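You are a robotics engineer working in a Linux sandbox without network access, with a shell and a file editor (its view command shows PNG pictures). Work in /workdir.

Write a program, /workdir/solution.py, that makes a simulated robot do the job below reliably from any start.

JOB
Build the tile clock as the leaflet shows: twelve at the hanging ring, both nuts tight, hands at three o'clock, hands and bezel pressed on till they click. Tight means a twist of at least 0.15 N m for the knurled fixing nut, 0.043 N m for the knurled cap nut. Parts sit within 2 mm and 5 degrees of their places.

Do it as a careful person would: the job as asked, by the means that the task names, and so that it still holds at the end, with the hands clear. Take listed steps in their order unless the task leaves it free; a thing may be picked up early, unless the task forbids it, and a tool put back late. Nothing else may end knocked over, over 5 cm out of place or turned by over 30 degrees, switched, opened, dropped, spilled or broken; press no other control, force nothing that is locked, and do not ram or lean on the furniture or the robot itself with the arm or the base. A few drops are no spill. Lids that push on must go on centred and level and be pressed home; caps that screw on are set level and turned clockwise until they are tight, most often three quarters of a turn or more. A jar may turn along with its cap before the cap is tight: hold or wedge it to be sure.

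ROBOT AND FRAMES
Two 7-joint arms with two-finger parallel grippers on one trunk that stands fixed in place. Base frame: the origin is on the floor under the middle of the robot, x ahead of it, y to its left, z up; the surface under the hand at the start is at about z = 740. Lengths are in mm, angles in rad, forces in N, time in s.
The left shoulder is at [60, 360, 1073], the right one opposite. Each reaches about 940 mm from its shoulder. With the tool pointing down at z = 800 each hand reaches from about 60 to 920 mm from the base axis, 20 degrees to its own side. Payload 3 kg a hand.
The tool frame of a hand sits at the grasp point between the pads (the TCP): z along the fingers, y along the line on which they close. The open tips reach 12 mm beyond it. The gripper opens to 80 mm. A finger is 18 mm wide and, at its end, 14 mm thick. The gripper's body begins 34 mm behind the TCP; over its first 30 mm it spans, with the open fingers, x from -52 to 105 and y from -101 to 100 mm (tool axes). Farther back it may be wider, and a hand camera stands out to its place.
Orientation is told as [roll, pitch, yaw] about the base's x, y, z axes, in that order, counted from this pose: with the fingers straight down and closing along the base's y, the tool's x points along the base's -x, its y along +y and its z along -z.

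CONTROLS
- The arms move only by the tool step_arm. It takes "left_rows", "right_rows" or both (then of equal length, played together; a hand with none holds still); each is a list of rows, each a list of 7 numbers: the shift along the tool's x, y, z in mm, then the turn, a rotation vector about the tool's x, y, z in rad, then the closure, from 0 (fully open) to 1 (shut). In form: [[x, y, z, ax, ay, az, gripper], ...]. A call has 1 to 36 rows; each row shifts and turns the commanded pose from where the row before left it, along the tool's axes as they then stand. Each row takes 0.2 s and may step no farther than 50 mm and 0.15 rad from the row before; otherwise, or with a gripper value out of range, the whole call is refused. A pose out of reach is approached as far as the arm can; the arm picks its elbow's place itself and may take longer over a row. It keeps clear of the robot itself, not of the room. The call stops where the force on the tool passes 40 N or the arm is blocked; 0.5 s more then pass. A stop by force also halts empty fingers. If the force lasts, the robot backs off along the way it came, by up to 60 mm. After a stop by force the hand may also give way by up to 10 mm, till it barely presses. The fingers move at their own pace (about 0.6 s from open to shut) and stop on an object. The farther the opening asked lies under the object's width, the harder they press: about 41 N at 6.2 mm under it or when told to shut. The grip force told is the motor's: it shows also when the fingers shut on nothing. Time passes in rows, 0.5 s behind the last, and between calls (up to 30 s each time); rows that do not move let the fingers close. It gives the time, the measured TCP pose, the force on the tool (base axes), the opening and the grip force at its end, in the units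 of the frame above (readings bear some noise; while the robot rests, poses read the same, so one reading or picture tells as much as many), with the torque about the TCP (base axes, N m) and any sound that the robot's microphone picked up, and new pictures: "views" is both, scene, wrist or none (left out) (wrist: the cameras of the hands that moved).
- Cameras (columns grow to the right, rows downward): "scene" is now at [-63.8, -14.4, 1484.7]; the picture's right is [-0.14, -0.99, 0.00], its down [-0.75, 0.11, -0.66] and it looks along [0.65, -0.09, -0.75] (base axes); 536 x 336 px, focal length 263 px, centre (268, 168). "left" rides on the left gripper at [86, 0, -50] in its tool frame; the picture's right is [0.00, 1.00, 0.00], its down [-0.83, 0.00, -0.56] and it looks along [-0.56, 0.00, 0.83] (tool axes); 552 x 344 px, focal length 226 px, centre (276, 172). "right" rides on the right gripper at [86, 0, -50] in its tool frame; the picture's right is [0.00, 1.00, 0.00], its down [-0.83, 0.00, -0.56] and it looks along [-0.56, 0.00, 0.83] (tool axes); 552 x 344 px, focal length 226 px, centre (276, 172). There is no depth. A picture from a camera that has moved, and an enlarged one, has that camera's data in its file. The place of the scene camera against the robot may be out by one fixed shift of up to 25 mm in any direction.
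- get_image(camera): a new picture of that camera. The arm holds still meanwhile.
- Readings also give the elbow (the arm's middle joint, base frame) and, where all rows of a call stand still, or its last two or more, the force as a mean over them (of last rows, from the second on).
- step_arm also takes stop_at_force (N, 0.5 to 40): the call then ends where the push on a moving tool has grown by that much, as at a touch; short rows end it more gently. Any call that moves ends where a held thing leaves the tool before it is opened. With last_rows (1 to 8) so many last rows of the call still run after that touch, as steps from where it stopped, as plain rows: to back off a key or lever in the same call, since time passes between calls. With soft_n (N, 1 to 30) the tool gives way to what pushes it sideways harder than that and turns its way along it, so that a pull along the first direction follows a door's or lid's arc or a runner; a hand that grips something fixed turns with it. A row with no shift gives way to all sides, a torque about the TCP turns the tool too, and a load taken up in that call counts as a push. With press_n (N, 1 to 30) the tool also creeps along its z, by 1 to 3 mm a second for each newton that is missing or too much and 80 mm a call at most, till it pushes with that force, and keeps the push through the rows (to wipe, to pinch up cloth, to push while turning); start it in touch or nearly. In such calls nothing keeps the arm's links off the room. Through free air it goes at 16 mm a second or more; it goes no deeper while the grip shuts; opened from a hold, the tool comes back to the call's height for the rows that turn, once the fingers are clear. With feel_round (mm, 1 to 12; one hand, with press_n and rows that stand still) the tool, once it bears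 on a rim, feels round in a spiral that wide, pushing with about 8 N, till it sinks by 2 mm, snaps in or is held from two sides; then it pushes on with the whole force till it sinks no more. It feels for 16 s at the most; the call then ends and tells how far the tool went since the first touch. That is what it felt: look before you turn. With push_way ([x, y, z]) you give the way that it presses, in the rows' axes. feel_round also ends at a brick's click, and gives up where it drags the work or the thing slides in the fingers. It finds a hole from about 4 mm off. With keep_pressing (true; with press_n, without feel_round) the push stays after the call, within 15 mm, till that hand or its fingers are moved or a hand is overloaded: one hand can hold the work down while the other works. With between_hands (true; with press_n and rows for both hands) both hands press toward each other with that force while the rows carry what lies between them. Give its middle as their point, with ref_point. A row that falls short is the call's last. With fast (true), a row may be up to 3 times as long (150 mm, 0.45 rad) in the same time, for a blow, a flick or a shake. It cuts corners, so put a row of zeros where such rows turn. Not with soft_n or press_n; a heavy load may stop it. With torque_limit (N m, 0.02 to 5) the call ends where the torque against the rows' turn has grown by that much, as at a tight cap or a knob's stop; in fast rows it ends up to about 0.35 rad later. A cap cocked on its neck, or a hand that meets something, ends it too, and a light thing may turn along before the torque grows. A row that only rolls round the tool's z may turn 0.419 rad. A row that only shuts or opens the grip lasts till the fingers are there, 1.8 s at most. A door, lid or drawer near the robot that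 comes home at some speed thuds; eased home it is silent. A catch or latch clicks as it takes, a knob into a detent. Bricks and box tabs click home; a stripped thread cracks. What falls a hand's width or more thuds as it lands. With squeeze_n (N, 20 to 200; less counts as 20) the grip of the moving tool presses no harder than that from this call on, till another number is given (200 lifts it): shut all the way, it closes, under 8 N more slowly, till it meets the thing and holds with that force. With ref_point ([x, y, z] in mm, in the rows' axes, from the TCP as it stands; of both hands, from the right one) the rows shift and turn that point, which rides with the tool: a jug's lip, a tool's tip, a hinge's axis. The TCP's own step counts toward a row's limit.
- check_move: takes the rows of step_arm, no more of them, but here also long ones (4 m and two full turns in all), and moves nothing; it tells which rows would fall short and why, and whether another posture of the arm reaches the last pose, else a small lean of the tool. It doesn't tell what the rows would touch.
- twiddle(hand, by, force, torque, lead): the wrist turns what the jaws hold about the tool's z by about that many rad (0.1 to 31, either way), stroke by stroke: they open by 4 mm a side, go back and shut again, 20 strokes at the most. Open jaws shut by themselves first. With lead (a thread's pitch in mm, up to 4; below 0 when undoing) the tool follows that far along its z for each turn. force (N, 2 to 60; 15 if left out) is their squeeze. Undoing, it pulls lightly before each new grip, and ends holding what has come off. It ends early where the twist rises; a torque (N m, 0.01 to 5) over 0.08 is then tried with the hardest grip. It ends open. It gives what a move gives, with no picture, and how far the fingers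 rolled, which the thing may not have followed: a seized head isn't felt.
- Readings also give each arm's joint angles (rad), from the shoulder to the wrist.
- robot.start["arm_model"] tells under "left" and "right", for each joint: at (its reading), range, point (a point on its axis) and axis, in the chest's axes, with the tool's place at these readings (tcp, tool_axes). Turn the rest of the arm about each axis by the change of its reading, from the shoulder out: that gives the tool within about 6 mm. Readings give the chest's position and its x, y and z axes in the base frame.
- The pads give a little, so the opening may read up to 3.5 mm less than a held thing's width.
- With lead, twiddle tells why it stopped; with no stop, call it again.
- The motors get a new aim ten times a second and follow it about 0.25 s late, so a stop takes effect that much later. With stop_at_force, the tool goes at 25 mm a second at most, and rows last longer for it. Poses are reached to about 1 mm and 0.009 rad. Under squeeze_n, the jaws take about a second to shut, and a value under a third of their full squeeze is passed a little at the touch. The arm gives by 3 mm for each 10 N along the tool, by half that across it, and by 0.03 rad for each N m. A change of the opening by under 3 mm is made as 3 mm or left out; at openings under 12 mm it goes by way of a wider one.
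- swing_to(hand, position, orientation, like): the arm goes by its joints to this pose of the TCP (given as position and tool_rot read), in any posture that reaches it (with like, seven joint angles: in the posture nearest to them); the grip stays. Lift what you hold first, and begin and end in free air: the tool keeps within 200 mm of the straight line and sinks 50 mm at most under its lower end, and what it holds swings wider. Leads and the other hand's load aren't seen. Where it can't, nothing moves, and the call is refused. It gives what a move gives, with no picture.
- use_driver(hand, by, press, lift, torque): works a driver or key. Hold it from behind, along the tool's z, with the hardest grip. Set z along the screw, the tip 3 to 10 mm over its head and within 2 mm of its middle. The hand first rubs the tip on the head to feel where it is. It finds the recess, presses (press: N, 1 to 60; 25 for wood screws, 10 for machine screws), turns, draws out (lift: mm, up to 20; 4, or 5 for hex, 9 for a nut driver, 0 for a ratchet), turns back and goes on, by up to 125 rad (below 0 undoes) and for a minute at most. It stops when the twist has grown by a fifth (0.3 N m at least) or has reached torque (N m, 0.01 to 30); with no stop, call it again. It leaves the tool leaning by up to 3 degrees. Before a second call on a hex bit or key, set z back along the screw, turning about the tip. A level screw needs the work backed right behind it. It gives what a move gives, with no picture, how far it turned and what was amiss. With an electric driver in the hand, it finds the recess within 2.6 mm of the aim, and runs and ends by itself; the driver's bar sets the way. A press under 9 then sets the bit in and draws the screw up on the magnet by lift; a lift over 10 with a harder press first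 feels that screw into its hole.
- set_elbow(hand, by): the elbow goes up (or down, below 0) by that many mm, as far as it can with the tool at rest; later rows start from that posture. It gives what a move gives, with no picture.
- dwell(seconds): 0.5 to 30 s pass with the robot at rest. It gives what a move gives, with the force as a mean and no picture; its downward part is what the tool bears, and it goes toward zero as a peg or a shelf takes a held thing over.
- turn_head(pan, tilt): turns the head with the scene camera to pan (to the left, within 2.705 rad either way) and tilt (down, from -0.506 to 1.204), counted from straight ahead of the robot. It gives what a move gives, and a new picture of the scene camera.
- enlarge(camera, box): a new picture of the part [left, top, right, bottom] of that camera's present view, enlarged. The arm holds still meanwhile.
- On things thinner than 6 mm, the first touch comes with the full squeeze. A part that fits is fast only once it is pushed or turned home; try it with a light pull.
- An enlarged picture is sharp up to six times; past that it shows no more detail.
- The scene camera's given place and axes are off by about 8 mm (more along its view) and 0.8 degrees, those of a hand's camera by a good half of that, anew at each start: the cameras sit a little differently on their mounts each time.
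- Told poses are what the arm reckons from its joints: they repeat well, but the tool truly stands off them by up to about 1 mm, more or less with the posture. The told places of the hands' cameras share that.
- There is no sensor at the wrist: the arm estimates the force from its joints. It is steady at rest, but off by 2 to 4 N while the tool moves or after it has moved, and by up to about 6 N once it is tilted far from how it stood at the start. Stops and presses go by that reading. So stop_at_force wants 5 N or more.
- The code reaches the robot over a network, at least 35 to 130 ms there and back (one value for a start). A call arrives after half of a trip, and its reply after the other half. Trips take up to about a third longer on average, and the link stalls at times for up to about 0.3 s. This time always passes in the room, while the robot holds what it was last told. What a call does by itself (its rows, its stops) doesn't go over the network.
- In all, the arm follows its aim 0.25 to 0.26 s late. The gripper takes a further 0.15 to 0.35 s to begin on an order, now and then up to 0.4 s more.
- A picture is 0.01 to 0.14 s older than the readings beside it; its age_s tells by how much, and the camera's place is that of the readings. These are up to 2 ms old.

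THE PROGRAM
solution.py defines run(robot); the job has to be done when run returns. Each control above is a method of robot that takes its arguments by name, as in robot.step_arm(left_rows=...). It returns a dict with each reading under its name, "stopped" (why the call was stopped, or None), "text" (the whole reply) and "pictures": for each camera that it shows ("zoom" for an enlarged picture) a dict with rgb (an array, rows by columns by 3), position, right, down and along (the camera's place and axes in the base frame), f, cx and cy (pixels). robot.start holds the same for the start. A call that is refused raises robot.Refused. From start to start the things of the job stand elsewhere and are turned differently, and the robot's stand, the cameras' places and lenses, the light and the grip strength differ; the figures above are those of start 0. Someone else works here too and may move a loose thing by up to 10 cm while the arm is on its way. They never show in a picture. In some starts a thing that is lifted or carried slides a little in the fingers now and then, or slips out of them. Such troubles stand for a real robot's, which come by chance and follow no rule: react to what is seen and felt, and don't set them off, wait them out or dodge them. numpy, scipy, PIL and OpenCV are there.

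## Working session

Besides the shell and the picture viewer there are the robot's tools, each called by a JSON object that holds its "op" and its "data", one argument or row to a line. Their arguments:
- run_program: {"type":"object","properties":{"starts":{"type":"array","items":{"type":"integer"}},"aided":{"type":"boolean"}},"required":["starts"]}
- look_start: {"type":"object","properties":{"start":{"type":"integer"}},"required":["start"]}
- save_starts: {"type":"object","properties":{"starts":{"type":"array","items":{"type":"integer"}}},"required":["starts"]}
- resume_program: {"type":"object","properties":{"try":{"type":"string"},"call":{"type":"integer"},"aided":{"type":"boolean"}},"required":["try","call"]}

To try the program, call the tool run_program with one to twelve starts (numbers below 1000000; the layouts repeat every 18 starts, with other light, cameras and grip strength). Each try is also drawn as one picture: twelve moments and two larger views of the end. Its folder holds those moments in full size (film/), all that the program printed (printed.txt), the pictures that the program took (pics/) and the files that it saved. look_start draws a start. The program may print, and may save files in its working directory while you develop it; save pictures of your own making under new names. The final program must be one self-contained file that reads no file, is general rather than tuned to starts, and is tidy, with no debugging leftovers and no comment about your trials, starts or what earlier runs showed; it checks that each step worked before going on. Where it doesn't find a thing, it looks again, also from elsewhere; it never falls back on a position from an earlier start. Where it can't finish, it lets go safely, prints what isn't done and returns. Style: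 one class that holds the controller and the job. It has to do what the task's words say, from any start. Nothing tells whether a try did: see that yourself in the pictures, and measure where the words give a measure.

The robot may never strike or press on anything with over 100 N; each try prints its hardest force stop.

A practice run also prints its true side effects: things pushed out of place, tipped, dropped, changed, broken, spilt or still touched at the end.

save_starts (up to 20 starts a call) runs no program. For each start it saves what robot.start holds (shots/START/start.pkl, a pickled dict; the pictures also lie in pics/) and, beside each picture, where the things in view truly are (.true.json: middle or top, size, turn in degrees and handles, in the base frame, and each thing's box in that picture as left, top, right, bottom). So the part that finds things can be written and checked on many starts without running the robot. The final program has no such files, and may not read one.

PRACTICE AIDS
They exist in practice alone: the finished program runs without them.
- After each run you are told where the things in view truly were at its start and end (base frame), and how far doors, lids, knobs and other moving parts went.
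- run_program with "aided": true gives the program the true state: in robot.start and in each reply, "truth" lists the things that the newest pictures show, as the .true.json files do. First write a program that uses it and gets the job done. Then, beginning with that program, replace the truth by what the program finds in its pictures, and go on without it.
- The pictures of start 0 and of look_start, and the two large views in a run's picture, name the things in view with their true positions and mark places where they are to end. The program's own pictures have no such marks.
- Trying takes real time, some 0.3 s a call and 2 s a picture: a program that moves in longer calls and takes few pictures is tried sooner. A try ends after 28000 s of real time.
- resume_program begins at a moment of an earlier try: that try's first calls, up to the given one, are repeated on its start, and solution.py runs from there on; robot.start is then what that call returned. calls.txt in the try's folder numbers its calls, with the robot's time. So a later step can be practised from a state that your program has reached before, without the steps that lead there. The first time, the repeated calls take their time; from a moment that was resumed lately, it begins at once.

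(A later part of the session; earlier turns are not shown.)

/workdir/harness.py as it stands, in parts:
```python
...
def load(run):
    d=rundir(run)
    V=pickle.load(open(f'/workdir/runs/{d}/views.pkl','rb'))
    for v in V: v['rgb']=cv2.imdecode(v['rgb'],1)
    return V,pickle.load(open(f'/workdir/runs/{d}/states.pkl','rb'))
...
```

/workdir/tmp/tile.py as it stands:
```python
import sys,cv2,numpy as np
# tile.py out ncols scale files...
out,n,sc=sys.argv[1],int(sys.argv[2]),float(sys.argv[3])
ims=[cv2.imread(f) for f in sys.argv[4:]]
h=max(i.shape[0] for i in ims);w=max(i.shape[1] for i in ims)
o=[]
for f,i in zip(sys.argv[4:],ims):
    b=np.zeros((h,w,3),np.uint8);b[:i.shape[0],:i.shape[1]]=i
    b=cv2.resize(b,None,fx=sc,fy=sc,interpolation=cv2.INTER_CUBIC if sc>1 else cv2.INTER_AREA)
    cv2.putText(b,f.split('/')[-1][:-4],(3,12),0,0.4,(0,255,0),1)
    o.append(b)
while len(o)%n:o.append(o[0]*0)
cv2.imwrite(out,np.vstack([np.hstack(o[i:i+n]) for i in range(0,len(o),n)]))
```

{"op": "run_program", "data": {
  "starts": [90,91,92,93,94,95,96,97,98,99,100,101]
}}

```text
start 90: the program ran to its end; ended at 1430 s after 781 calls; force stops 1, the hardest at 40 N; side effects: none; picture: runs/066_start90/film.png
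truly, at the start (base frame, mm): round walnut clock case middle [574.0, -77.0, 770.0], turned -97.0 degrees; hour one tile middle [549.0, -252.0, 745.0], turned -66.0 degrees; hour two tile middle [512.0, -338.0, 745.0], turned -39.0 degrees; hour three tile middle [767.0, -30.0, 745.0], turned -116.0 degrees; hour four tile middle [649.0, -255.0, 745.0], turned -110.0 degrees; hour five tile middle [716.0, -389.0, 745.0], turned -154.0 degrees; hour six tile middle [682.0, 110.0, 745.0], turned 139.0 degrees; hour seven tile middle [775.0, -158.0, 745.0], turned -83.0 degrees; hour eight tile middle [815.0, 240.0, 745.0], turned -103.0 degrees; hour nine tile middle [611.0, -352.0, 745.0], turned -71.0 degrees; hour ten tile middle [567.0, 131.0, 745.0], turned -56.0 degrees; hour eleven tile middle [456.0, 100.0, 745.0], turned 19.0 degrees; hour twelve tile middle [645.0, 237.0, 745.0], turned 84.0 degrees; blue centre disc middle [522.0, 375.0, 760.0], turned -86.0 degrees; thick steel washer middle [519.0, 313.0, 758.0], turned -86.0 degrees; knurled fixing nut middle [567.0, 316.0, 757.0], turned -86.0 degrees
truly, at the end (base frame, mm): round walnut clock case middle [574.0, -77.0, 770.0], turned -97.0 degrees; hour one tile middle [610.0, -114.0, 765.0], turned -127.0 degrees; hour two tile middle [584.0, -134.0, 765.0], turned -157.0 degrees; hour three tile middle [550.0, -139.0, 765.0], turned 173.0 degrees; hour four tile middle [519.0, -126.0, 765.0], turned 143.0 degrees; hour five tile middle [499.0, -100.0, 765.0], turned 113.0 degrees; hour six tile middle [494.0, -67.0, 765.0], turned 83.0 degrees; hour seven tile middle [507.0, -36.0, 765.0], turned 53.0 degrees; hour eight tile middle [533.0, -16.0, 765.0], turned 23.0 degrees; hour nine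 tile middle [566.0, -11.0, 765.0], turned -7.0 degrees; hour ten tile middle [598.0, -24.0, 765.0], turned -37.0 degrees; hour eleven tile middle [618.0, -50.0, 765.0], turned -67.0 degrees; hour twelve tile middle [622.0, -83.0, 765.0], turned -97.0 degrees; blue centre disc middle [558.0, -75.0, 768.0], turned -125.0 degrees; thick steel washer middle [558.0, -76.0, 773.0], turned 172.0 degrees; knurled fixing nut middle [558.0, -75.0, 778.0], turned 131.0 degrees
bezel: the bezel does not sit right
bezel: the bezel does not sit right
The clock is built.

start 91: the program ran to its end; ended at 1357 s after 719 calls; force stops 0; side effects: none; picture: runs/066_start91/film.png
truly, at the start (base frame, mm): round walnut clock case middle [646.0, -74.0, 770.0], turned -83.0 degrees; hour one tile middle [466.0, -128.0, 745.0], turned -72.0 degrees; hour two tile middle [447.0, -288.0, 745.0], turned -82.0 degrees; hour three tile middle [634.0, 131.0, 745.0], turned -96.0 degrees; hour four tile middle [650.0, -244.0, 745.0], turned -111.0 degrees; hour five tile middle [774.0, -377.0, 745.0], turned 84.0 degrees; hour six tile middle [723.0, 101.0, 745.0], turned -56.0 degrees; hour seven tile middle [741.0, -245.0, 745.0], turned -84.0 degrees; hour eight tile middle [782.0, 213.0, 745.0], turned -91.0 degrees; hour nine tile middle [643.0, -359.0, 745.0], turned 162.0 degrees; hour ten tile middle [462.0, 196.0, 745.0], turned -158.0 degrees; hour eleven tile middle [448.0, 40.0, 745.0], turned -88.0 degrees; hour twelve tile middle [595.0, 216.0, 745.0], turned -12.0 degrees; blue centre disc middle [513.0, 378.0, 760.0], turned -79.0 degrees; thick steel washer middle [517.0, 315.0, 758.0], turned -79.0 degrees; knurled fixing nut middle [564.0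, 325.0, 757.0], turned -79.0 degrees
truly, at the end (base frame, mm): round walnut clock case middle [647.0, -73.0, 770.0], turned -83.0 degrees; hour one tile middle [690.0, -100.0, 765.0], turned -113.0 degrees; hour two tile middle [670.0, -126.0, 765.0], turned -143.0 degrees; hour three tile middle [639.0, -139.0, 765.0], turned -173.0 degrees; hour four tile middle [605.0, -134.0, 765.0], turned 157.0 degrees; hour five tile middle [579.0, -114.0, 765.0], turned 127.0 degrees; hour six tile middle [567.0, -82.0, 765.0], turned 97.0 degrees; hour seven tile middle [572.0, -49.0, 765.0], turned 67.0 degrees; hour eight tile middle [592.0, -22.0, 765.0], turned 37.0 degrees; hour nine tile middle [623.0, -11.0, 765.0], turned 7.0 degrees; hour ten tile middle [657.0, -16.0, 765.0], turned -23.0 degrees; hour eleven tile middle [683.0, -36.0, 765.0], turned -53.0 degrees; hour twelve tile middle [696.0, -68.0, 765.0], turned -83.0 degrees; blue centre disc middle [631.0, -74.0, 768.0], turned -113.0 degrees; thick steel washer middle [631.0, -74.0, 773.0], turned -175.0 degrees; knurled fixing nut middle [631.0, -75.0, 778.0], turned 162.0 degrees
bezel: the bezel does not sit right
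The clock is built.

start 92: the program ran to its end; ended at 1540 s after 836 calls; force stops 0; side effects: none; picture: runs/066_start92/film.png
truly, at the start (base frame, mm): round walnut clock case middle [639.0, -22.0, 770.0], turned -96.0 degrees; hour one tile middle [593.0, -185.0, 745.0], turned -83.0 degrees; hour two tile middle [494.0, -235.0, 745.0], turned -114.0 degrees; hour three tile middle [697.0, 157.0, 745.0], turned 37.0 degrees; hour four tile middle [684.0, -180.0, 745.0], turned -91.0 degrees; hour five tile middle [867.0, -308.0, 745.0], turned 18.0 degrees; hour six tile middle [803.0, 155.0, 745.0], turned -86.0 degrees; hour seven tile middle [720.0, -243.0, 745.0], turned -89.0 degrees; hour eight tile middle [779.0, 246.0, 745.0], turned -43.0 degrees; hour nine tile middle [757.0, -310.0, 745.0], turned -103.0 degrees; hour ten tile middle [627.0, 242.0, 745.0], turned 141.0 degrees; hour eleven tile middle [519.0, 149.0, 745.0], turned -91.0 degrees; hour twelve tile middle [703.0, 252.0, 745.0], turned -9.0 degrees; blue centre disc middle [738.0, 445.0, 760.0], turned -111.0 degrees; thick steel washer middle [709.0, 390.0, 758.0], turned -111.0 degrees; knurled fixing nut middle [754.0, 373.0, 757.0], turned -111.0 degrees
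truly, at the end (base frame, mm): round walnut clock case middle [639.0, -22.0, 770.0], turned -97.0 degrees; hour one tile middle [674.0, -59.0, 765.0], turned -127.0 degrees; hour two tile middle [648.0, -79.0, 765.0], turned -157.0 degrees; hour three tile middle [615.0, -84.0, 765.0], turned 173.0 degrees; hour four tile middle [584.0, -71.0, 765.0], turned 143.0 degrees; hour five tile middle [563.0, -45.0, 765.0], turned 113.0 degrees; hour six tile middle [559.0, -12.0, 765.0], turned 83.0 degrees; hour seven tile middle [571.0, 19.0, 765.0], turned 53.0 degrees; hour eight tile middle [598.0, 40.0, 765.0], turned 23.0 degrees; hour nine tile middle [631.0, 44.0, 765.0], turned -7.0 degrees; hour ten tile middle [661.0, 32.0, 765.0], turned -37.0 degrees; hour eleven tile middle [682.0, 5.0, 765.0], turned -67.0 degrees; hour twelve tile middle [687.0, -28.0, 765.0], turned -97.0 degrees; blue centre disc middle [623.0, -20.0, 768.0], turned -97.0 degrees; knurled fixing nut middle [623.0, -20.0, 778.0], turned 170.0 degrees; short spade hand middle [620.0, -40.0, 786.0], turned -97.0 degrees
IX: stopped in row 18 (right hand): the held thing left the tool; the commanded pose is now the measured one
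IX: the IX is not where it was
hour hand: stopped in row 16 (left hand): the held thing left the tool; the commanded pose is now the measured one
cap nut: stopped in row 16 (left hand): the held thing left the tool; the commanded pose is now the measured one
The clock is built.

start 93: the program ran to its end; ended at 1311 s after 863 calls; force stops 0; side effects: wd cap is still touched; picture: runs/066_start93/film.png
truly, at the start (base frame, mm): round walnut clock case middle [648.0, -83.0, 770.0], turned -87.0 degrees; hour one tile middle [443.0, -149.0, 745.0], turned -79.0 degrees; hour two tile middle [499.0, -248.0, 745.0], turned -126.0 degrees; hour three tile middle [698.0, 100.0, 745.0], turned -90.0 degrees; hour four tile middle [692.0, -241.0, 745.0], turned 10.0 degrees; hour five tile middle [817.0, -341.0, 745.0], turned 160.0 degrees; hour six tile middle [828.0, 98.0, 745.0], turned -65.0 degrees; hour seven tile middle [771.0, -257.0, 745.0], turned -112.0 degrees; hour eight tile middle [814.0, 206.0, 745.0], turned -91.0 degrees; hour nine tile middle [683.0, -320.0, 745.0], turned 96.0 degrees; hour ten tile middle [557.0, 200.0, 745.0], turned -125.0 degrees; hour eleven tile middle [581.0, 100.0, 745.0], turned -41.0 degrees; hour twelve tile middle [739.0, 172.0, 745.0], turned -91.0 degrees; blue centre disc middle [520.0, 385.0, 760.0], turned -87.0 degrees; thick steel washer middle [515.0, 323.0, 758.0], turned -87.0 degrees; knurled fixing nut middle [563.0, 325.0, 757.0], turned -87.0 degrees
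truly, at the end (base frame, mm): round walnut clock case middle [642.0, -84.0, 770.0], turned -86.0 degrees; hour one tile middle [684.0, -114.0, 765.0], turned -116.0 degrees; hour two tile middle [662.0, -139.0, 765.0], turned -146.0 degrees; hour three tile middle [630.0, -150.0, 765.0], turned -176.0 degrees; hour four tile middle [597.0, -143.0, 765.0], turned 154.0 degrees; hour five tile middle [572.0, -121.0, 765.0], turned 124.0 degrees; hour six tile middle [562.0, -90.0, 765.0], turned 93.0 degrees; hour seven tile middle [568.0, -57.0, 765.0], turned 64.0 degrees; hour eight tile middle [590.0, -31.0, 765.0], turned 34.0 degrees; hour nine tile middle [622.0, -21.0, 765.0], turned 3.0 degrees; hour ten tile middle [655.0, -27.0, 765.0], turned -26.0 degrees; hour eleven tile middle [680.0, -50.0, 765.0], turned -56.0 degrees; hour twelve tile middle [690.0, -81.0, 765.0], turned -86.0 degrees; blue centre disc middle [626.0, -85.0, 768.0], turned -112.0 degrees; thick steel washer middle [626.0, -85.0, 773.0], turned 175.0 degrees; knurled fixing nut middle [626.0, -85.0, 778.0], turned 151.0 degrees
VI: stopped in row 7 (right hand): the held thing left the tool; the commanded pose is now the measured one
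XI: the XI is not where it was
washer: the washer does not sit right
bezel: the bezel does not sit right
cap nut: the cap nut does not go in
cap nut: the arm fell short
cap nut: the arm fell short
cap nut: the arm fell short
cap nut: the arm fell short
cap nut: the arm fell short
cap nut: the arm fell short
cap nut: the arm fell short
cap nut: the arm fell short
cap nut: the arm fell short
withdrawing: the arm fell short
Not done: cap nut

start 94: the program ran to its end; ended at 1297 s after 729 calls; force stops 0; side effects: none; picture: runs/066_start94/film.png
truly, at the start (base frame, mm): round walnut clock case middle [665.0, -48.0, 770.0], turned -89.0 degrees; hour one tile middle [475.0, -174.0, 745.0], turned 21.0 degrees; hour two tile middle [397.0, -302.0, 745.0], turned 85.0 degrees; hour three tile middle [622.0, 119.0, 745.0], turned 172.0 degrees; hour four tile middle [621.0, -230.0, 745.0], turned -86.0 degrees; hour five tile middle [734.0, -388.0, 745.0], turned -8.0 degrees; hour six tile middle [695.0, 102.0, 745.0], turned -96.0 degrees; hour seven tile middle [735.0, -215.0, 745.0], turned -110.0 degrees; hour eight tile middle [747.0, 184.0, 745.0], turned -123.0 degrees; hour nine tile middle [640.0, -314.0, 745.0], turned -36.0 degrees; hour ten tile middle [507.0, 159.0, 745.0], turned 39.0 degrees; hour eleven tile middle [418.0, 46.0, 745.0], turned 33.0 degrees; hour twelve tile middle [647.0, 199.0, 745.0], turned -86.0 degrees; blue centre disc middle [595.0, 330.0, 760.0], turned -92.0 degrees; thick steel washer middle [585.0, 268.0, 758.0], turned -92.0 degrees; knurled fixing nut middle [633.0, 266.0, 757.0], turned -92.0 degrees
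truly, at the end (base frame, mm): round walnut clock case middle [662.0, -47.0, 770.0], turned -88.0 degrees; hour one tile middle [704.0, -78.0, 765.0], turned -118.0 degrees; hour two tile middle [681.0, -102.0, 765.0], turned -148.0 degrees; hour three tile middle [649.0, -112.0, 765.0], turned -178.0 degrees; hour four tile middle [616.0, -105.0, 765.0], turned 152.0 degrees; hour five tile middle [591.0, -82.0, 765.0], turned 122.0 degrees; hour six tile middle [582.0, -50.0, 765.0], turned 92.0 degrees; hour seven tile middle [589.0, -17.0, 765.0], turned 62.0 degrees; hour eight tile middle [612.0, 7.0, 765.0], turned 32.0 degrees; hour nine tile middle [644.0, 17.0, 765.0], turned 2.0 degrees; hour ten tile middle [677.0, 9.0, 765.0], turned -28.0 degrees; hour eleven tile middle [701.0, -13.0, 765.0], turned -58.0 degrees; hour twelve tile middle [711.0, -46.0, 765.0], turned -88.0 degrees; blue centre disc middle [646.0, -48.0, 768.0], turned -118.0 degrees; thick steel washer middle [646.0, -48.0, 773.0], turned -180.0 degrees; knurled fixing nut middle [646.0, -48.0, 778.0], turned 114.0 degrees
fixing nut: the fixing nut does not sit right
The clock is built.

start 95: the program ran to its end; ended at 1343 s after 765 calls; force stops 0; side effects: none; picture: runs/066_start95/film.png
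truly, at the start (base frame, mm): round walnut clock case middle [631.0, -77.0, 770.0], turned -96.0 degrees; hour one tile middle [534.0, -247.0, 745.0], turned -73.0 degrees; hour two tile middle [462.0, -325.0, 745.0], turned 45.0 degrees; hour three tile middle [692.0, 88.0, 745.0], turned -114.0 degrees; hour four tile middle [648.0, -253.0, 745.0], turned -115.0 degrees; hour five tile middle [731.0, -339.0, 745.0], turned -64.0 degrees; hour six tile middle [774.0, 109.0, 745.0], turned -174.0 degrees; hour seven tile middle [732.0, -247.0, 745.0], turned -84.0 degrees; hour eight tile middle [820.0, 196.0, 745.0], turned -18.0 degrees; hour nine tile middle [619.0, -336.0, 745.0], turned 11.0 degrees; hour ten tile middle [521.0, 235.0, 745.0], turned -5.0 degrees; hour eleven tile middle [572.0, 94.0, 745.0], turned -86.0 degrees; hour twelve tile middle [714.0, 185.0, 745.0], turned -102.0 degrees; blue centre disc middle [682.0, 353.0, 760.0], turned -84.0 degrees; thick steel washer middle [681.0, 291.0, 758.0], turned -84.0 degrees; knurled fixing nut middle [729.0, 296.0, 757.0], turned -84.0 degrees
truly, at the end (base frame, mm): round walnut clock case middle [629.0, -76.0, 770.0], turned -96.0 degrees; hour one tile middle [665.0, -112.0, 765.0], turned -126.0 degrees; hour two tile middle [640.0, -133.0, 765.0], turned -156.0 degrees; hour three tile middle [606.0, -138.0, 765.0], turned 174.0 degrees; hour four tile middle [575.0, -126.0, 765.0], turned 144.0 degrees; hour five tile middle [554.0, -100.0, 765.0], turned 114.0 degrees; hour six tile middle [549.0, -67.0, 765.0], turned 84.0 degrees; hour seven tile middle [561.0, -36.0, 765.0], turned 54.0 degrees; hour eight tile middle [587.0, -15.0, 765.0], turned 24.0 degrees; hour nine tile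 middle [620.0, -10.0, 765.0], turned -6.0 degrees; hour ten tile middle [651.0, -22.0, 765.0], turned -36.0 degrees; hour eleven tile middle [672.0, -48.0, 765.0], turned -66.0 degrees; hour twelve tile middle [677.0, -81.0, 765.0], turned -96.0 degrees; blue centre disc middle [613.0, -74.0, 768.0], turned -126.0 degrees; thick steel washer middle [613.0, -74.0, 773.0], turned 172.0 degrees; knurled fixing nut middle [613.0, -74.0, 778.0], turned 137.0 degrees
bezel: the bezel is not where it was
The clock is built.

start 96: the program ran to its end; ended at 1397 s after 823 calls; force stops 0; side effects: none; picture: runs/066_start96/film.png
truly, at the start (base frame, mm): round walnut clock case middle [602.0, -61.0, 770.0], turned -93.0 degrees; hour one tile middle [404.0, -183.0, 745.0], turned 32.0 degrees; hour two tile middle [590.0, -357.0, 745.0], turned -34.0 degrees; hour three tile middle [640.0, 122.0, 745.0], turned -110.0 degrees; hour four tile middle [629.0, -245.0, 745.0], turned -93.0 degrees; hour five tile middle [817.0, -306.0, 745.0], turned -85.0 degrees; hour six tile middle [744.0, 152.0, 745.0], turned -90.0 degrees; hour seven tile middle [709.0, -264.0, 745.0], turned -112.0 degrees; hour eight tile middle [724.0, 231.0, 745.0], turned 165.0 degrees; hour nine tile middle [693.0, -339.0, 745.0], turned 105.0 degrees; hour ten tile middle [496.0, 237.0, 745.0], turned 12.0 degrees; hour eleven tile middle [561.0, 112.0, 745.0], turned -71.0 degrees; hour twelve tile middle [574.0, 216.0, 745.0], turned -12.0 degrees; blue centre disc middle [558.0, 371.0, 760.0], turned -83.0 degrees; thick steel washer middle [558.0, 308.0, 758.0], turned -83.0 degrees; knurled fixing nut middle [605.0, 314.0, 757.0], turned -83.0 degrees
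truly, at the end (base frame, mm): round walnut clock case middle [598.0, -63.0, 770.0], turned -93.0 degrees; hour one tile middle [636.0, -97.0, 765.0], turned -123.0 degrees; hour two tile middle [612.0, -119.0, 765.0], turned -153.0 degrees; hour three tile middle [579.0, -127.0, 765.0], turned 177.0 degrees; hour four tile middle [547.0, -116.0, 765.0], turned 147.0 degrees; hour five tile middle [525.0, -91.0, 765.0], turned 117.0 degrees; hour six tile middle [517.0, -59.0, 765.0], turned 87.0 degrees; hour seven tile middle [527.0, -27.0, 765.0], turned 57.0 degrees; hour eight tile middle [553.0, -4.0, 765.0], turned 27.0 degrees; hour nine tile middle [585.0, 3.0, 765.0], turned -3.0 degrees; hour ten tile middle [617.0, -8.0, 765.0], turned -33.0 degrees; hour eleven tile middle [640.0, -33.0, 765.0], turned -63.0 degrees; hour twelve tile middle [647.0, -66.0, 765.0], turned -93.0 degrees; blue centre disc middle [582.0, -62.0, 768.0], turned -117.0 degrees; thick steel washer middle [583.0, -62.0, 773.0], turned -140.0 degrees; knurled fixing nut middle [582.0, -62.0, 778.0], turned 139.0 degrees
II: stopped in row 13 (right hand): the held thing left the tool; the commanded pose is now the measured one
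VIII: stopped in row 7 (left hand): the held thing left the tool; the commanded pose is now the measured one
bezel: the bezel does not sit right
The clock is built.

start 97: the program ran to its end; ended at 1283 s after 729 calls; force stops 0; side effects: none; picture: runs/066_start97/film.png
truly, at the start (base frame, mm): round walnut clock case middle [623.0, -71.0, 770.0], turned -96.0 degrees; hour one tile middle [444.0, -198.0, 745.0], turned -106.0 degrees; hour two tile middle [451.0, -332.0, 745.0], turned -74.0 degrees; hour three tile middle [675.0, 102.0, 745.0], turned -70.0 degrees; hour four tile middle [600.0, -237.0, 745.0], turned -109.0 degrees; hour five tile middle [838.0, -284.0, 745.0], turned -62.0 degrees; hour six tile middle [766.0, 106.0, 745.0], turned 58.0 degrees; hour seven tile middle [689.0, -245.0, 745.0], turned -90.0 degrees; hour eight tile middle [729.0, 219.0, 745.0], turned 65.0 degrees; hour nine tile middle [616.0, -356.0, 745.0], turned 173.0 degrees; hour ten tile middle [378.0, 75.0, 745.0], turned -87.0 degrees; hour eleven tile middle [593.0, 104.0, 745.0], turned -79.0 degrees; hour twelve tile middle [587.0, 224.0, 745.0], turned 146.0 degrees; blue centre disc middle [488.0, 383.0, 760.0], turned -95.0 degrees; knurled fixing nut middle [523.0, 318.0, 757.0], turned -95.0 degrees; short spade hand middle [585.0, 389.0, 760.0], turned -5.0 degrees
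truly, at the end (base frame, mm): round walnut clock case middle [621.0, -71.0, 770.0], turned -96.0 degrees; hour one tile middle [657.0, -108.0, 765.0], turned -127.0 degrees; hour two tile middle [631.0, -129.0, 765.0], turned -157.0 degrees; hour three tile middle [597.0, -134.0, 765.0], turned 174.0 degrees; hour four tile middle [566.0, -122.0, 765.0], turned 144.0 degrees; hour five tile middle [545.0, -96.0, 765.0], turned 114.0 degrees; hour six tile middle [541.0, -62.0, 765.0], turned 84.0 degrees; hour seven tile middle [552.0, -31.0, 765.0], turned 54.0 degrees; hour eight tile middle [579.0, -10.0, 765.0], turned 24.0 degrees; hour nine tile middle [612.0, -5.0, 765.0], turned -6.0 degrees; hour ten tile middle [643.0, -17.0, 765.0], turned -36.0 degrees; hour eleven tile middle [664.0, -44.0, 765.0], turned -66.0 degrees; hour twelve tile middle [669.0, -77.0, 765.0], turned -97.0 degrees; blue centre disc middle [605.0, -70.0, 768.0], turned -127.0 degrees; thick steel washer middle [605.0, -70.0, 773.0], turned 172.0 degrees; knurled fixing nut middle [605.0, -70.0, 778.0], turned 153.0 degrees
bezel: the bezel does not sit right
The clock is built.

start 98: the program ran to its end; ended at 1508 s after 869 calls; force stops 0; side effects: none; picture: runs/066_start98/film.png
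truly, at the start (base frame, mm): round walnut clock case middle [648.0, -58.0, 770.0], turned -89.0 degrees; hour one tile middle [444.0, -120.0, 745.0], turned 27.0 degrees; hour two tile middle [540.0, -441.0, 745.0], turned 56.0 degrees; hour three tile middle [644.0, 110.0, 745.0], turned -95.0 degrees; hour four tile middle [633.0, -226.0, 745.0], turned -126.0 degrees; hour five tile middle [852.0, -346.0, 745.0], turned -21.0 degrees; hour six tile middle [738.0, 99.0, 745.0], turned -76.0 degrees; hour seven tile middle [719.0, -240.0, 745.0], turned -63.0 degrees; hour eight tile middle [742.0, 178.0, 745.0], turned -92.0 degrees; hour nine tile middle [646.0, -354.0, 745.0], turned -80.0 degrees; hour ten tile middle [365.0, 27.0, 745.0], turned 43.0 degrees; hour eleven tile middle [466.0, -20.0, 745.0], turned -66.0 degrees; hour twelve tile middle [666.0, 188.0, 745.0], turned -119.0 degrees; blue centre disc middle [602.0, 328.0, 760.0], turned -74.0 degrees; thick steel washer middle [612.0, 266.0, 758.0], turned -74.0 degrees; knurled fixing nut middle [658.0, 280.0, 757.0], turned -74.0 degrees
truly, at the end (base frame, mm): round walnut clock case middle [647.0, -58.0, 770.0], turned -89.0 degrees; hour one tile middle [687.0, -90.0, 765.0], turned -119.0 degrees; hour two tile middle [664.0, -114.0, 765.0], turned -149.0 degrees; hour three tile middle [632.0, -123.0, 765.0], turned -179.0 degrees; hour four tile middle [600.0, -115.0, 765.0], turned 151.0 degrees; hour five tile middle [575.0, -92.0, 765.0], turned 121.0 degrees; hour six tile middle [566.0, -60.0, 765.0], turned 91.0 degrees; hour seven tile middle [574.0, -27.0, 765.0], turned 61.0 degrees; hour eight tile middle [597.0, -3.0, 765.0], turned 31.0 degrees; hour nine tile middle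 [629.0, 6.0, 765.0], turned 1.0 degrees; hour ten tile middle [662.0, -2.0, 765.0], turned -29.0 degrees; hour eleven tile middle [686.0, -25.0, 765.0], turned -59.0 degrees; hour twelve tile middle [695.0, -57.0, 765.0], turned -89.0 degrees; blue centre disc middle [631.0, -59.0, 768.0], turned -119.0 degrees; thick steel washer middle [631.0, -59.0, 773.0], turned 180.0 degrees; knurled fixing nut middle [631.0, -58.0, 778.0], turned 115.0 degrees
VII: stopped in row 2 (right hand): the held thing left the tool; the commanded pose is now the measured one
VIII: stopped in row 8 (left hand): the held thing left the tool; the commanded pose is now the measured one
minute hand: the minute hand does not sit right
The clock is built.

start 99: the program ran to its end; ended at 1510 s after 858 calls; force stops 0; side effects: none; picture: runs/066_start99/film.png
truly, at the start (base frame, mm): round walnut clock case middle [746.0, -55.0, 770.0], turned -92.0 degrees; hour one tile middle [564.0, -222.0, 745.0], turned -88.0 degrees; hour two tile middle [575.0, -303.0, 745.0], turned 88.0 degrees; hour three tile middle [747.0, 125.0, 745.0], turned -99.0 degrees; hour four tile middle [755.0, -234.0, 745.0], turned -122.0 degrees; hour five tile middle [852.0, -373.0, 745.0], turned -72.0 degrees; hour six tile middle [826.0, 113.0, 745.0], turned -65.0 degrees; hour seven tile middle [861.0, -248.0, 745.0], turned -88.0 degrees; hour eight tile middle [827.0, 209.0, 745.0], turned -121.0 degrees; hour nine tile middle [739.0, -324.0, 745.0], turned -68.0 degrees; hour ten tile middle [544.0, 177.0, 745.0], turned -62.0 degrees; hour eleven tile middle [510.0, 44.0, 745.0], turned 91.0 degrees; hour twelve tile middle [676.0, 105.0, 745.0], turned -88.0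 degrees; blue centre disc middle [757.0, 356.0, 760.0], turned -75.0 degrees; thick steel washer middle [766.0, 294.0, 758.0], turned -75.0 degrees; knurled fixing nut middle [812.0, 307.0, 757.0], turned -75.0 degrees
truly, at the end (base frame, mm): round walnut clock case middle [716.0, -57.0, 770.0], turned -93.0 degrees; hour one tile middle [754.0, -92.0, 765.0], turned -123.0 degrees; hour two tile middle [730.0, -114.0, 765.0], turned -153.0 degrees; hour three tile middle [697.0, -121.0, 765.0], turned 177.0 degrees; hour four tile middle [665.0, -111.0, 765.0], turned 147.0 degrees; hour five tile middle [643.0, -86.0, 765.0], turned 117.0 degrees; hour six tile middle [636.0, -53.0, 765.0], turned 87.0 degrees; hour seven tile middle [646.0, -21.0, 765.0], turned 57.0 degrees; hour eight tile middle [671.0, 1.0, 765.0], turned 27.0 degrees; hour nine tile middle [703.0, 8.0, 765.0], turned -3.0 degrees; hour ten tile middle [735.0, -2.0, 765.0], turned -33.0 degrees; hour eleven tile middle [758.0, -27.0, 765.0], turned -63.0 degrees; hour twelve tile middle [765.0, -60.0, 765.0], turned -93.0 degrees; blue centre disc middle [700.0, -56.0, 768.0], turned -123.0 degrees; knurled fixing nut middle [700.0, -57.0, 778.0], turned 158.0 degrees; short spade hand middle [700.0, -77.0, 786.0], turned -92.0 degrees
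IIII: stopped in row 6 (right hand): the held thing left the tool; the commanded pose is now the measured one
fixing nut: the fixing nut does not sit right
bezel: the bezel does not sit right
The clock is built.

start 100: the program ran to its end; ended at 1459 s after 803 calls; force stops 1, the hardest at 40 N; side effects: none; picture: runs/066_start100/film.png
truly, at the start (base frame, mm): round walnut clock case middle [601.0, -78.0, 770.0], turned -95.0 degrees; hour one tile middle [486.0, -270.0, 745.0], turned 71.0 degrees; hour two tile middle [540.0, -368.0, 745.0], turned 92.0 degrees; hour three tile middle [595.0, 123.0, 745.0], turned 44.0 degrees; hour four tile middle [584.0, -260.0, 745.0], turned -90.0 degrees; hour five tile middle [731.0, -339.0, 745.0], turned -49.0 degrees; hour six tile middle [731.0, 111.0, 745.0], turned 9.0 degrees; hour seven tile middle [694.0, -244.0, 745.0], turned -88.0 degrees; hour eight tile middle [746.0, 201.0, 745.0], turned 134.0 degrees; hour nine tile middle [616.0, -390.0, 745.0], turned 97.0 degrees; hour ten tile middle [504.0, 218.0, 745.0], turned -6.0 degrees; hour eleven tile middle [410.0, 85.0, 745.0], turned 175.0 degrees; hour twelve tile middle [635.0, 218.0, 745.0], turned -134.0 degrees; blue centre disc middle [622.0, 387.0, 760.0], turned -100.0 degrees; thick steel washer middle [603.0, 327.0, 758.0], turned -100.0 degrees; knurled fixing nut middle [650.0, 319.0, 757.0], turned -100.0 degrees
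truly, at the end (base frame, mm): round walnut clock case middle [592.0, -78.0, 770.0], turned -93.0 degrees; hour one tile middle [630.0, -112.0, 765.0], turned -123.0 degrees; hour two tile middle [606.0, -135.0, 765.0], turned -153.0 degrees; hour three tile middle [573.0, -142.0, 765.0], turned 177.0 degrees; hour four tile middle [541.0, -132.0, 765.0], turned 147.0 degrees; hour five tile middle [518.0, -106.0, 765.0], turned 117.0 degrees; hour six tile middle [512.0, -74.0, 765.0], turned 87.0 degrees; hour seven tile middle [521.0, -42.0, 765.0], turned 57.0 degrees; hour eight tile middle [547.0, -19.0, 765.0], turned 27.0 degrees; hour nine tile middle [580.0, -13.0, 765.0], turned -2.0 degrees; hour ten tile middle [611.0, -23.0, 765.0], turned -33.0 degrees; hour eleven tile middle [634.0, -48.0, 765.0], turned -63.0 degrees; hour twelve tile middle [641.0, -81.0, 765.0], turned -93.0 degrees; blue centre disc middle [577.0, -77.0, 768.0], turned -121.0 degrees; thick steel washer middle [577.0, -77.0, 773.0], turned 175.0 degrees; knurled fixing nut middle [576.0, -77.0, 778.0], turned 157.0 degrees
III: the III is not where it was
bezel: the bezel does not sit right
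The clock is built.

start 101: the program ran to its end; ended at 1519 s after 865 calls; force stops 0; side effects: none; picture: runs/066_start101/film.png
truly, at the start (base frame, mm): round walnut clock case middle [581.0, -67.0, 770.0], turned -87.0 degrees; hour one tile middle [553.0, -252.0, 745.0], turned -74.0 degrees; hour two tile middle [435.0, -314.0, 745.0], turned -176.0 degrees; hour three tile middle [644.0, 92.0, 745.0], turned -93.0 degrees; hour four tile middle [645.0, -247.0, 745.0], turned -119.0 degrees; hour five tile middle [721.0, -336.0, 745.0], turned 3.0 degrees; hour six tile middle [743.0, 109.0, 745.0], turned -46.0 degrees; hour seven tile middle [736.0, -225.0, 745.0], turned -107.0 degrees; hour eight tile middle [837.0, 190.0, 745.0], turned 60.0 degrees; hour nine tile middle [606.0, -341.0, 745.0], turned -88.0 degrees; hour ten tile middle [560.0, 190.0, 745.0], turned -107.0 degrees; hour eleven tile middle [537.0, 112.0, 745.0], turned -42.0 degrees; hour twelve tile middle [655.0, 187.0, 745.0], turned -114.0 degrees; blue centre disc middle [584.0, 329.0, 760.0], turned -82.0 degrees; thick steel washer middle [584.0, 267.0, 758.0], turned -82.0 degrees; knurled fixing nut middle [632.0, 273.0, 757.0], turned -82.0 degrees
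truly, at the end (base frame, mm): round walnut clock case middle [563.0, -69.0, 770.0], turned -84.0 degrees; hour one tile middle [606.0, -97.0, 765.0], turned -114.0 degrees; hour two tile middle [585.0, -123.0, 765.0], turned -144.0 degrees; hour three tile middle [554.0, -135.0, 765.0], turned -174.0 degrees; hour four tile middle [521.0, -130.0, 765.0], turned 156.0 degrees; hour five tile middle [495.0, -109.0, 765.0], turned 126.0 degrees; hour six tile middle [483.0, -78.0, 765.0], turned 96.0 degrees; hour seven tile middle [488.0, -45.0, 765.0], turned 66.0 degrees; hour eight tile middle [509.0, -19.0, 765.0], turned 36.0 degrees; hour nine tile middle [540.0, -7.0, 765.0], turned 6.0 degrees; hour ten tile middle [573.0, -12.0, 765.0], turned -24.0 degrees; hour eleven tile middle [599.0, -33.0, 765.0], turned -54.0 degrees; hour twelve tile middle [611.0, -64.0, 765.0], turned -84.0 degrees; blue centre disc middle [548.0, -71.0, 768.0], turned -113.0 degrees; thick steel washer middle [547.0, -71.0, 773.0], turned -175.0 degrees; knurled fixing nut middle [547.0, -71.0, 778.0], turned 154.0 degrees
XII: the XII is not where it was
X: the X does not go in
bezel: the bezel does not sit right
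The clock is built.
```

```bash
cd /workdir; cp clock.py tmp/clock_run066.py; for r in 063 066; do echo $r $(grep -l "bezel does not sit" runs/${r}_*/printed.txt | wc -l) $(cat runs/${r}_*/printed.txt | grep -c "bezel does not sit"); done; for r in 064 065; do echo $r $(grep -l "^bezel: the bezel does not sit" runs/${r}_*/log.txt | wc -l); done; tail -120 runs/066_start93/calls.txt | awk '{printf "%s:%s:%s ", $1,$2,$4} END{print ""}'; ls runs/066_start93/pics | sort -n | tail -16 | grep png
```

```text
063 3 3
066 8 9
064 3
065 4
744:1137.7:enlarge 745:1142.2:step_arm 746:1143.7:swing_to 747:1145.6:swing_to 748:1146.7:swing_to 749:1146.8:enlarge 750:1150.0:step_arm 751:1150.3:enlarge 752:1151.9:step_arm 753:1152.8:step_arm 754:1153.6:step_arm 755:1154.4:step_arm 756:1155.7:step_arm 757:1157.0:step_arm 758:1164.6:step_arm 759:1164.7:enlarge 760:1164.8:enlarge 761:1165.9:step_arm 762:1166.7:step_arm 763:1167.4:step_arm 764:1168.2:step_arm 765:1169.0:step_arm 766:1170.3:step_arm 767:1171.4:step_arm 768:1171.4:enlarge 769:1172.9:step_arm 770:1174.1:step_arm 771:1175.9:step_arm 772:1175.9:enlarge 773:1176.0:enlarge 774:1180.1:step_arm 775:1180.9:swing_to 776:1182.5:step_arm 777:1183.2:step_arm 778:1184.0:step_arm 779:1184.8:step_arm 780:1186.2:step_arm 781:1188.0:step_arm 782:1189.7:step_arm 783:1191.5:step_arm 784:1192.7:step_arm 785:1193.5:step_arm 786:1195.4:step_arm 787:1195.5:enlarge 788:1195.6:enlarge 789:1199.8:step_arm 790:1201.6:swing_to 791:1203.4:swing_to 792:1205.2:swing_to 793:1205.3:enlarge 794:1208.3:step_arm 795:1208.4:enlarge 796:1209.9:step_arm 797:1210.6:step_arm 798:1211.4:step_arm 799:1212.2:step_arm 800:1213.0:step_arm 801:1214.3:step_arm 802:1215.5:step_arm 803:1222.0:step_arm 804:1222.1:enlarge 805:1222.2:enlarge 806:1223.1:step_arm 807:1224.1:step_arm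 808:1225.2:step_arm 809:1225.3:enlarge 810:1242.6:step_arm 811:1243.6:step_arm 812:1244.7:step_arm 813:1245.7:step_arm 814:1245.8:enlarge 815:1247.0:enlarge 816:1248.1:step_arm 817:1248.8:step_arm 818:1249.6:step_arm 819:1250.4:step_arm 820:1251.6:step_arm 821:1252.7:step_arm 822:1252.7:enlarge 823:1257.1:step_arm 824:1258.2:step_arm 825:1259.3:step_arm 826:1260.4:step_arm 827:1260.5:enlarge 828:1260.6:enlarge 829:1261.7:step_arm 830:1262.4:step_arm 831:1263.2:step_arm 832:1264.0:step_arm 833:1265.2:step_arm 834:1266.3:step_arm 835:1266.4:enlarge 836:1272.2:step_arm 837:1273.3:step_arm 838:1274.4:step_arm 839:1275.8:step_arm 840:1278.4:step_arm 841:1279.7:step_arm 842:1281.1:step_arm 843:1282.5:step_arm 844:1283.8:step_arm 845:1285.2:step_arm 846:1286.6:step_arm 847:1288.0:step_arm 848:1289.1:step_arm 849:1290.5:step_arm 850:1291.7:step_arm 851:1293.0:step_arm 852:1294.3:step_arm 853:1295.6:step_arm 854:1296.8:step_arm 855:1298.1:step_arm 856:1299.3:step_arm 857:1300.7:step_arm 858:1301.8:step_arm 859:1303.4:step_arm 860:1305.9:swing_to 861:1307.4:swing_to 862:1309.6:swing_to 863:1310.8:swing_to 
865_zoom.png
869_zoom.png
875_zoom.png
876_zoom.png
883_zoom.png
888_zoom.png
889_zoom.png
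896_zoom.png
```

View /workdir/runs/066_start93/film.png

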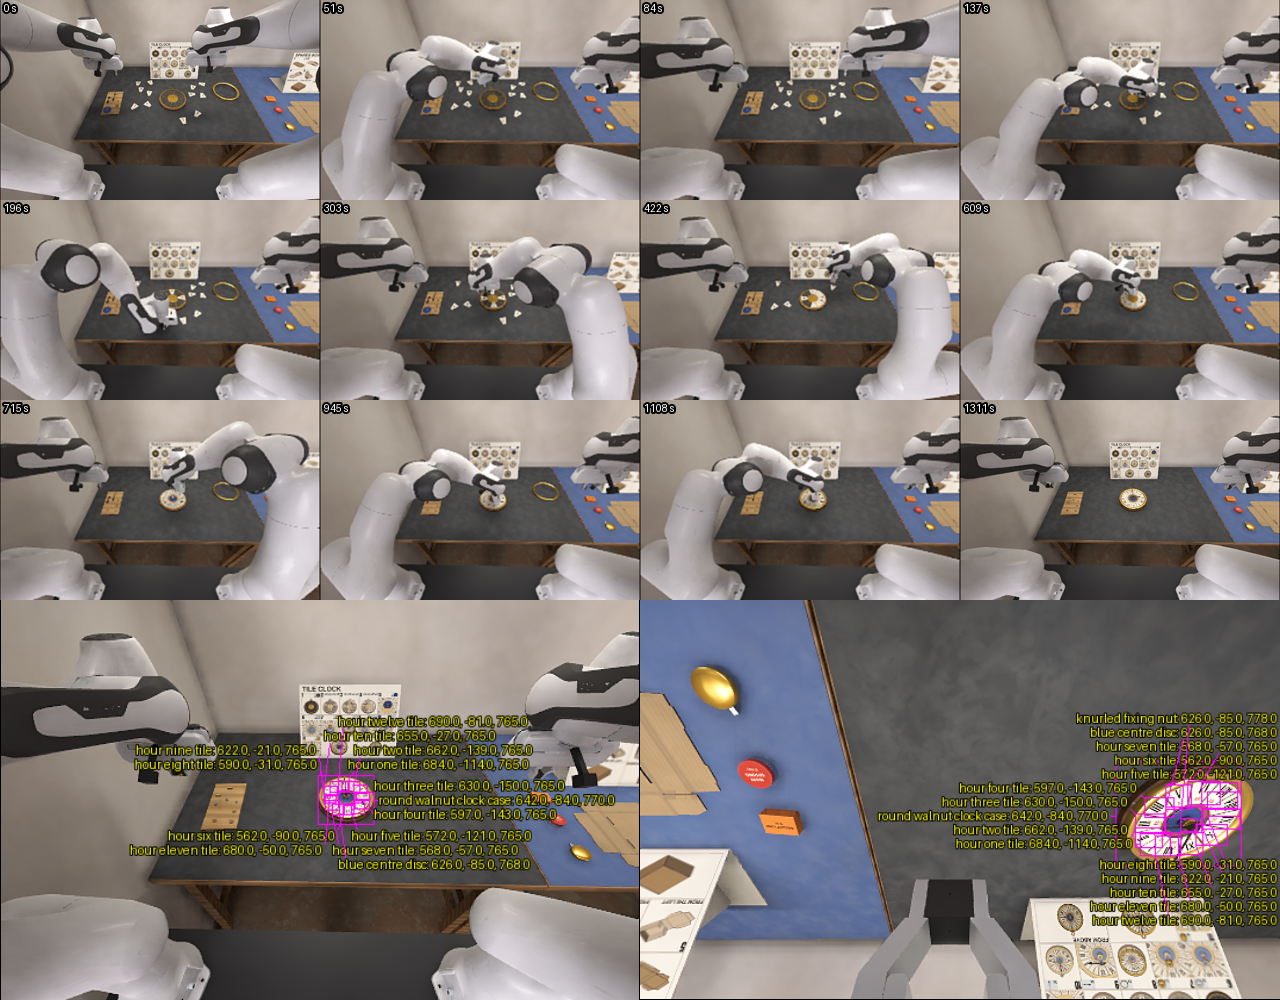

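```bash
cd /workdir && ls runs/066_start93/pics/*_zoom.png | sort -V | tail -12 | xargs python3 tmp/tile.py tmp/a.png 4 0.6; ls runs/066_start93/pics/*_zoom.png | sort -V | tail -12 | while read f; do python3 -c "
import json,sys
j=json.load(open('${f%.png}.json')); print('$(basename $f)',j['position'],round(j['f']))"; done
```

```text
848_zoom.png [540.8, -89.5, 890.5] 487
853_zoom.png [605.7, 413.4, 890.9] 1353
855_zoom.png [607.8, 414.3, 837.0] 1353
864_zoom.png [621.6, 1.0, 871.6] 266
865_zoom.png [621.5, 1.1, 871.6] 1352
869_zoom.png [622.0, 1.8, 864.5] 1352
875_zoom.png [624.2, 2.2, 873.4] 264
876_zoom.png [624.0, 2.1, 873.7] 1353
883_zoom.png [622.7, 4.2, 865.2] 1352
888_zoom.png [623.6, 3.6, 874.4] 264
889_zoom.png [623.7, 3.4, 874.9] 1353
896_zoom.png [621.6, 5.4, 865.3] 1353
```

View /workdir/tmp/a.png

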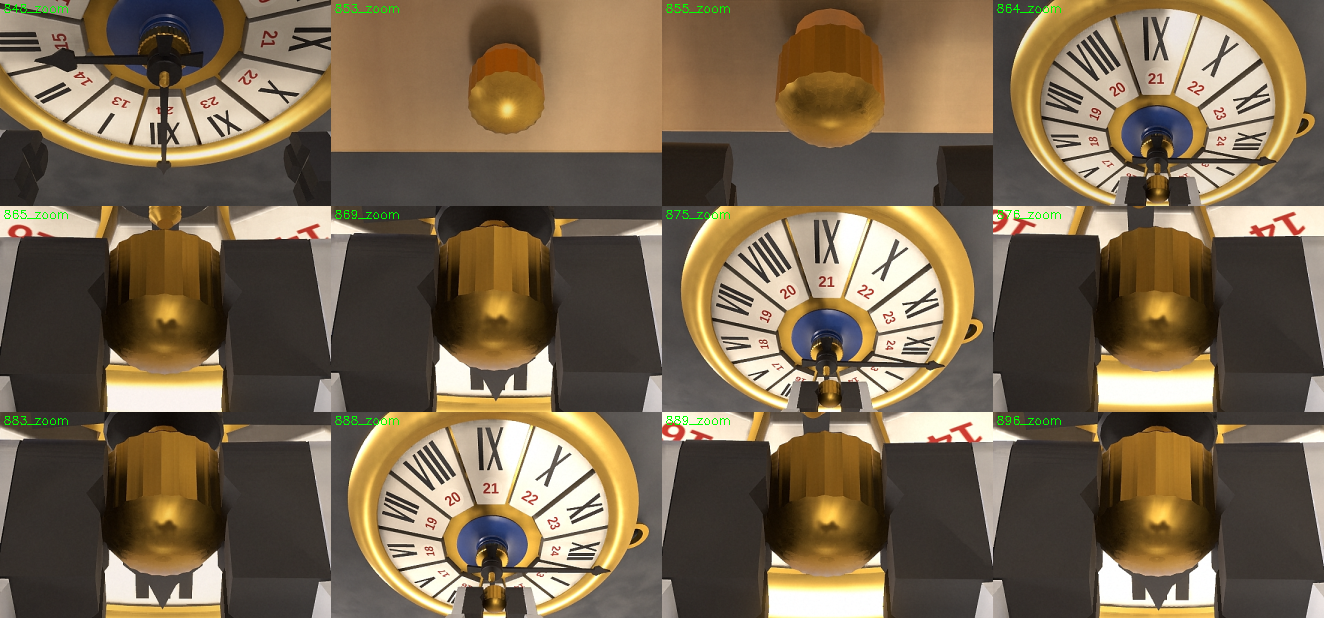

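```bash
cd /workdir && ls runs/066_start93/pics/*.json | sort -V | head -30 | while read f; do python3 -c "
import json,sys
j=json.load(open('$f')); print('$(basename $f)',j['position'],round(j['f']),j['along'])"; done; cat runs/066_start93/pics/865_zoom.json; for r in 063 066; do echo "== $r"; cat runs/${r}_*/printed.txt | grep -v "built\|left the tool" | sed 's/^[IVX]*: the [IVX]*/tile/' | sort | uniq -c; done; echo == 064; cat runs/064_*/log.txt | grep "^[A-Za-z ]*: " | grep -v "left the tool" | sed 's/^[IVX]*: the [IVX]*/tile/' | sort | uniq -c
```

```text
000_left.json [490.0, 315.4, 1087.5] 226 [0.5638, -0.0021, -0.8259]
000_right.json [475.0, -222.1, 1122.7] 226 [0.5622, -0.0002, -0.827]
000_scene.json [-61.9, 0.9, 1486.0] 221 [0.6652, 0.0063, -0.7466]
004_left.json [574.8, 230.8, 1131.8] 226 [0.5627, -0.0019, -0.8266]
005_zoom.json [574.7, 231.1, 1131.7] 534 [0.5629, -0.0022, -0.8265]
014_zoom.json [515.5, -140.3, 963.7] 434 [0.5006, 0.2422, -0.8312]
017_zoom.json [717.2, -169.1, 943.9] 389 [-0.3971, 0.3957, -0.8281]
020_zoom.json [543.9, -2.5, 943.4] 388 [0.4146, -0.3801, -0.8268]
022_zoom.json [500.0, 38.7, 923.4] 474 [0.6504, -0.6063, -0.4576]
025_zoom.json [578.1, -109.7, 934.6] 302 [0.2624, 0.127, -0.9566]
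027_zoom.json [533.8, -132.0, 888.8] 307 [0.5029, 0.2431, -0.8294]
037_zoom.json [529.6, -2.4, 966.2] 431 [0.4445, -0.3459, -0.8263]
040_zoom.json [732.8, -16.6, 945.9] 388 [-0.4687, -0.3074, -0.8282]
043_zoom.json [528.8, -143.8, 946.3] 389 [0.4838, 0.2876, -0.8266]
045_zoom.json [478.4, -175.8, 926.0] 475 [0.7622, 0.4573, -0.4582]
048_zoom.json [569.1, -33.1, 942.4] 328 [0.23, -0.1831, -0.9559]
050_zoom.json [545.5, -15.0, 892.4] 309 [0.4449, -0.3443, -0.8268]
055_left.json [575.1, 230.9, 1131.2] 226 [0.5616, -0.0015, -0.8274]
056_zoom.json [574.7, 229.8, 1131.1] 628 [0.5611, -0.0017, -0.8278]
057_zoom.json [574.7, 229.8, 1131.1] 558 [0.5611, -0.0017, -0.8278]
058_zoom.json [574.7, 229.8, 1131.1] 1353 [0.5611, -0.0017, -0.8278]
059_zoom.json [574.7, 229.8, 1131.1] 1353 [0.5611, -0.0017, -0.8278]
060_zoom.json [574.7, 229.8, 1131.1] 1352 [0.5611, -0.0017, -0.8278]
061_zoom.json [574.7, 229.8, 1131.1] 1352 [0.5611, -0.0017, -0.8278]
062_zoom.json [574.7, 229.8, 1131.1] 1295 [0.5611, -0.0017, -0.8278]
063_zoom.json [574.7, 229.8, 1131.1] 1352 [0.5611, -0.0017, -0.8278]
064_zoom.json [574.7, 229.9, 1131.1] 1352 [0.5611, -0.0017, -0.8278]
068_left.json [314.4, 230.9, 1131.4] 226 [0.5618, -0.0016, -0.8273]
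069_zoom.json [314.5, 230.7, 1131.5] 937 [0.5613, -0.0017, -0.8276]
070_zoom.json [314.7, 230.6, 1131.5] 1353 [0.5605, -0.0018, -0.8282]
{"position": [621.5, 1.1, 871.6], "right": [0.9981, 0.0616, 0.002], "down": [0.0497, -0.8242, 0.5642], "along": [0.0365, -0.5631, -0.8256], "f": 1351.6, "cx": 261.6, "cy": -409.9, "age_s": 0.105}== 063
      3 bezel: the bezel does not sit right
      1 bezel: the bezel is not where it was
      2 minute hand: the minute hand does not sit right
      3 tile is not where it was
== 066
      1 Not done: cap nut
      9 bezel: the bezel does not sit right
      1 bezel: the bezel is not where it was
      9 cap nut: the arm fell short
      1 cap nut: the cap nut does not go in
      2 fixing nut: the fixing nut does not sit right
      1 minute hand: the minute hand does not sit right
      1 tile does not go in
      4 tile is not where it was
      1 washer: the washer does not sit right
      1 withdrawing: the arm fell short
== 064
      5 bezel: the bezel does not sit right
      2 cap nut: the cap nut is not where it was
      1 minute hand: the minute hand does not sit right
      3 tile is not where it was
      2 tile is out of the fingers
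      1 tilefingers do not get hold of the XII
      1 washer: the washer does not sit right
      3 washer: the washer is nowhere to be seen
```

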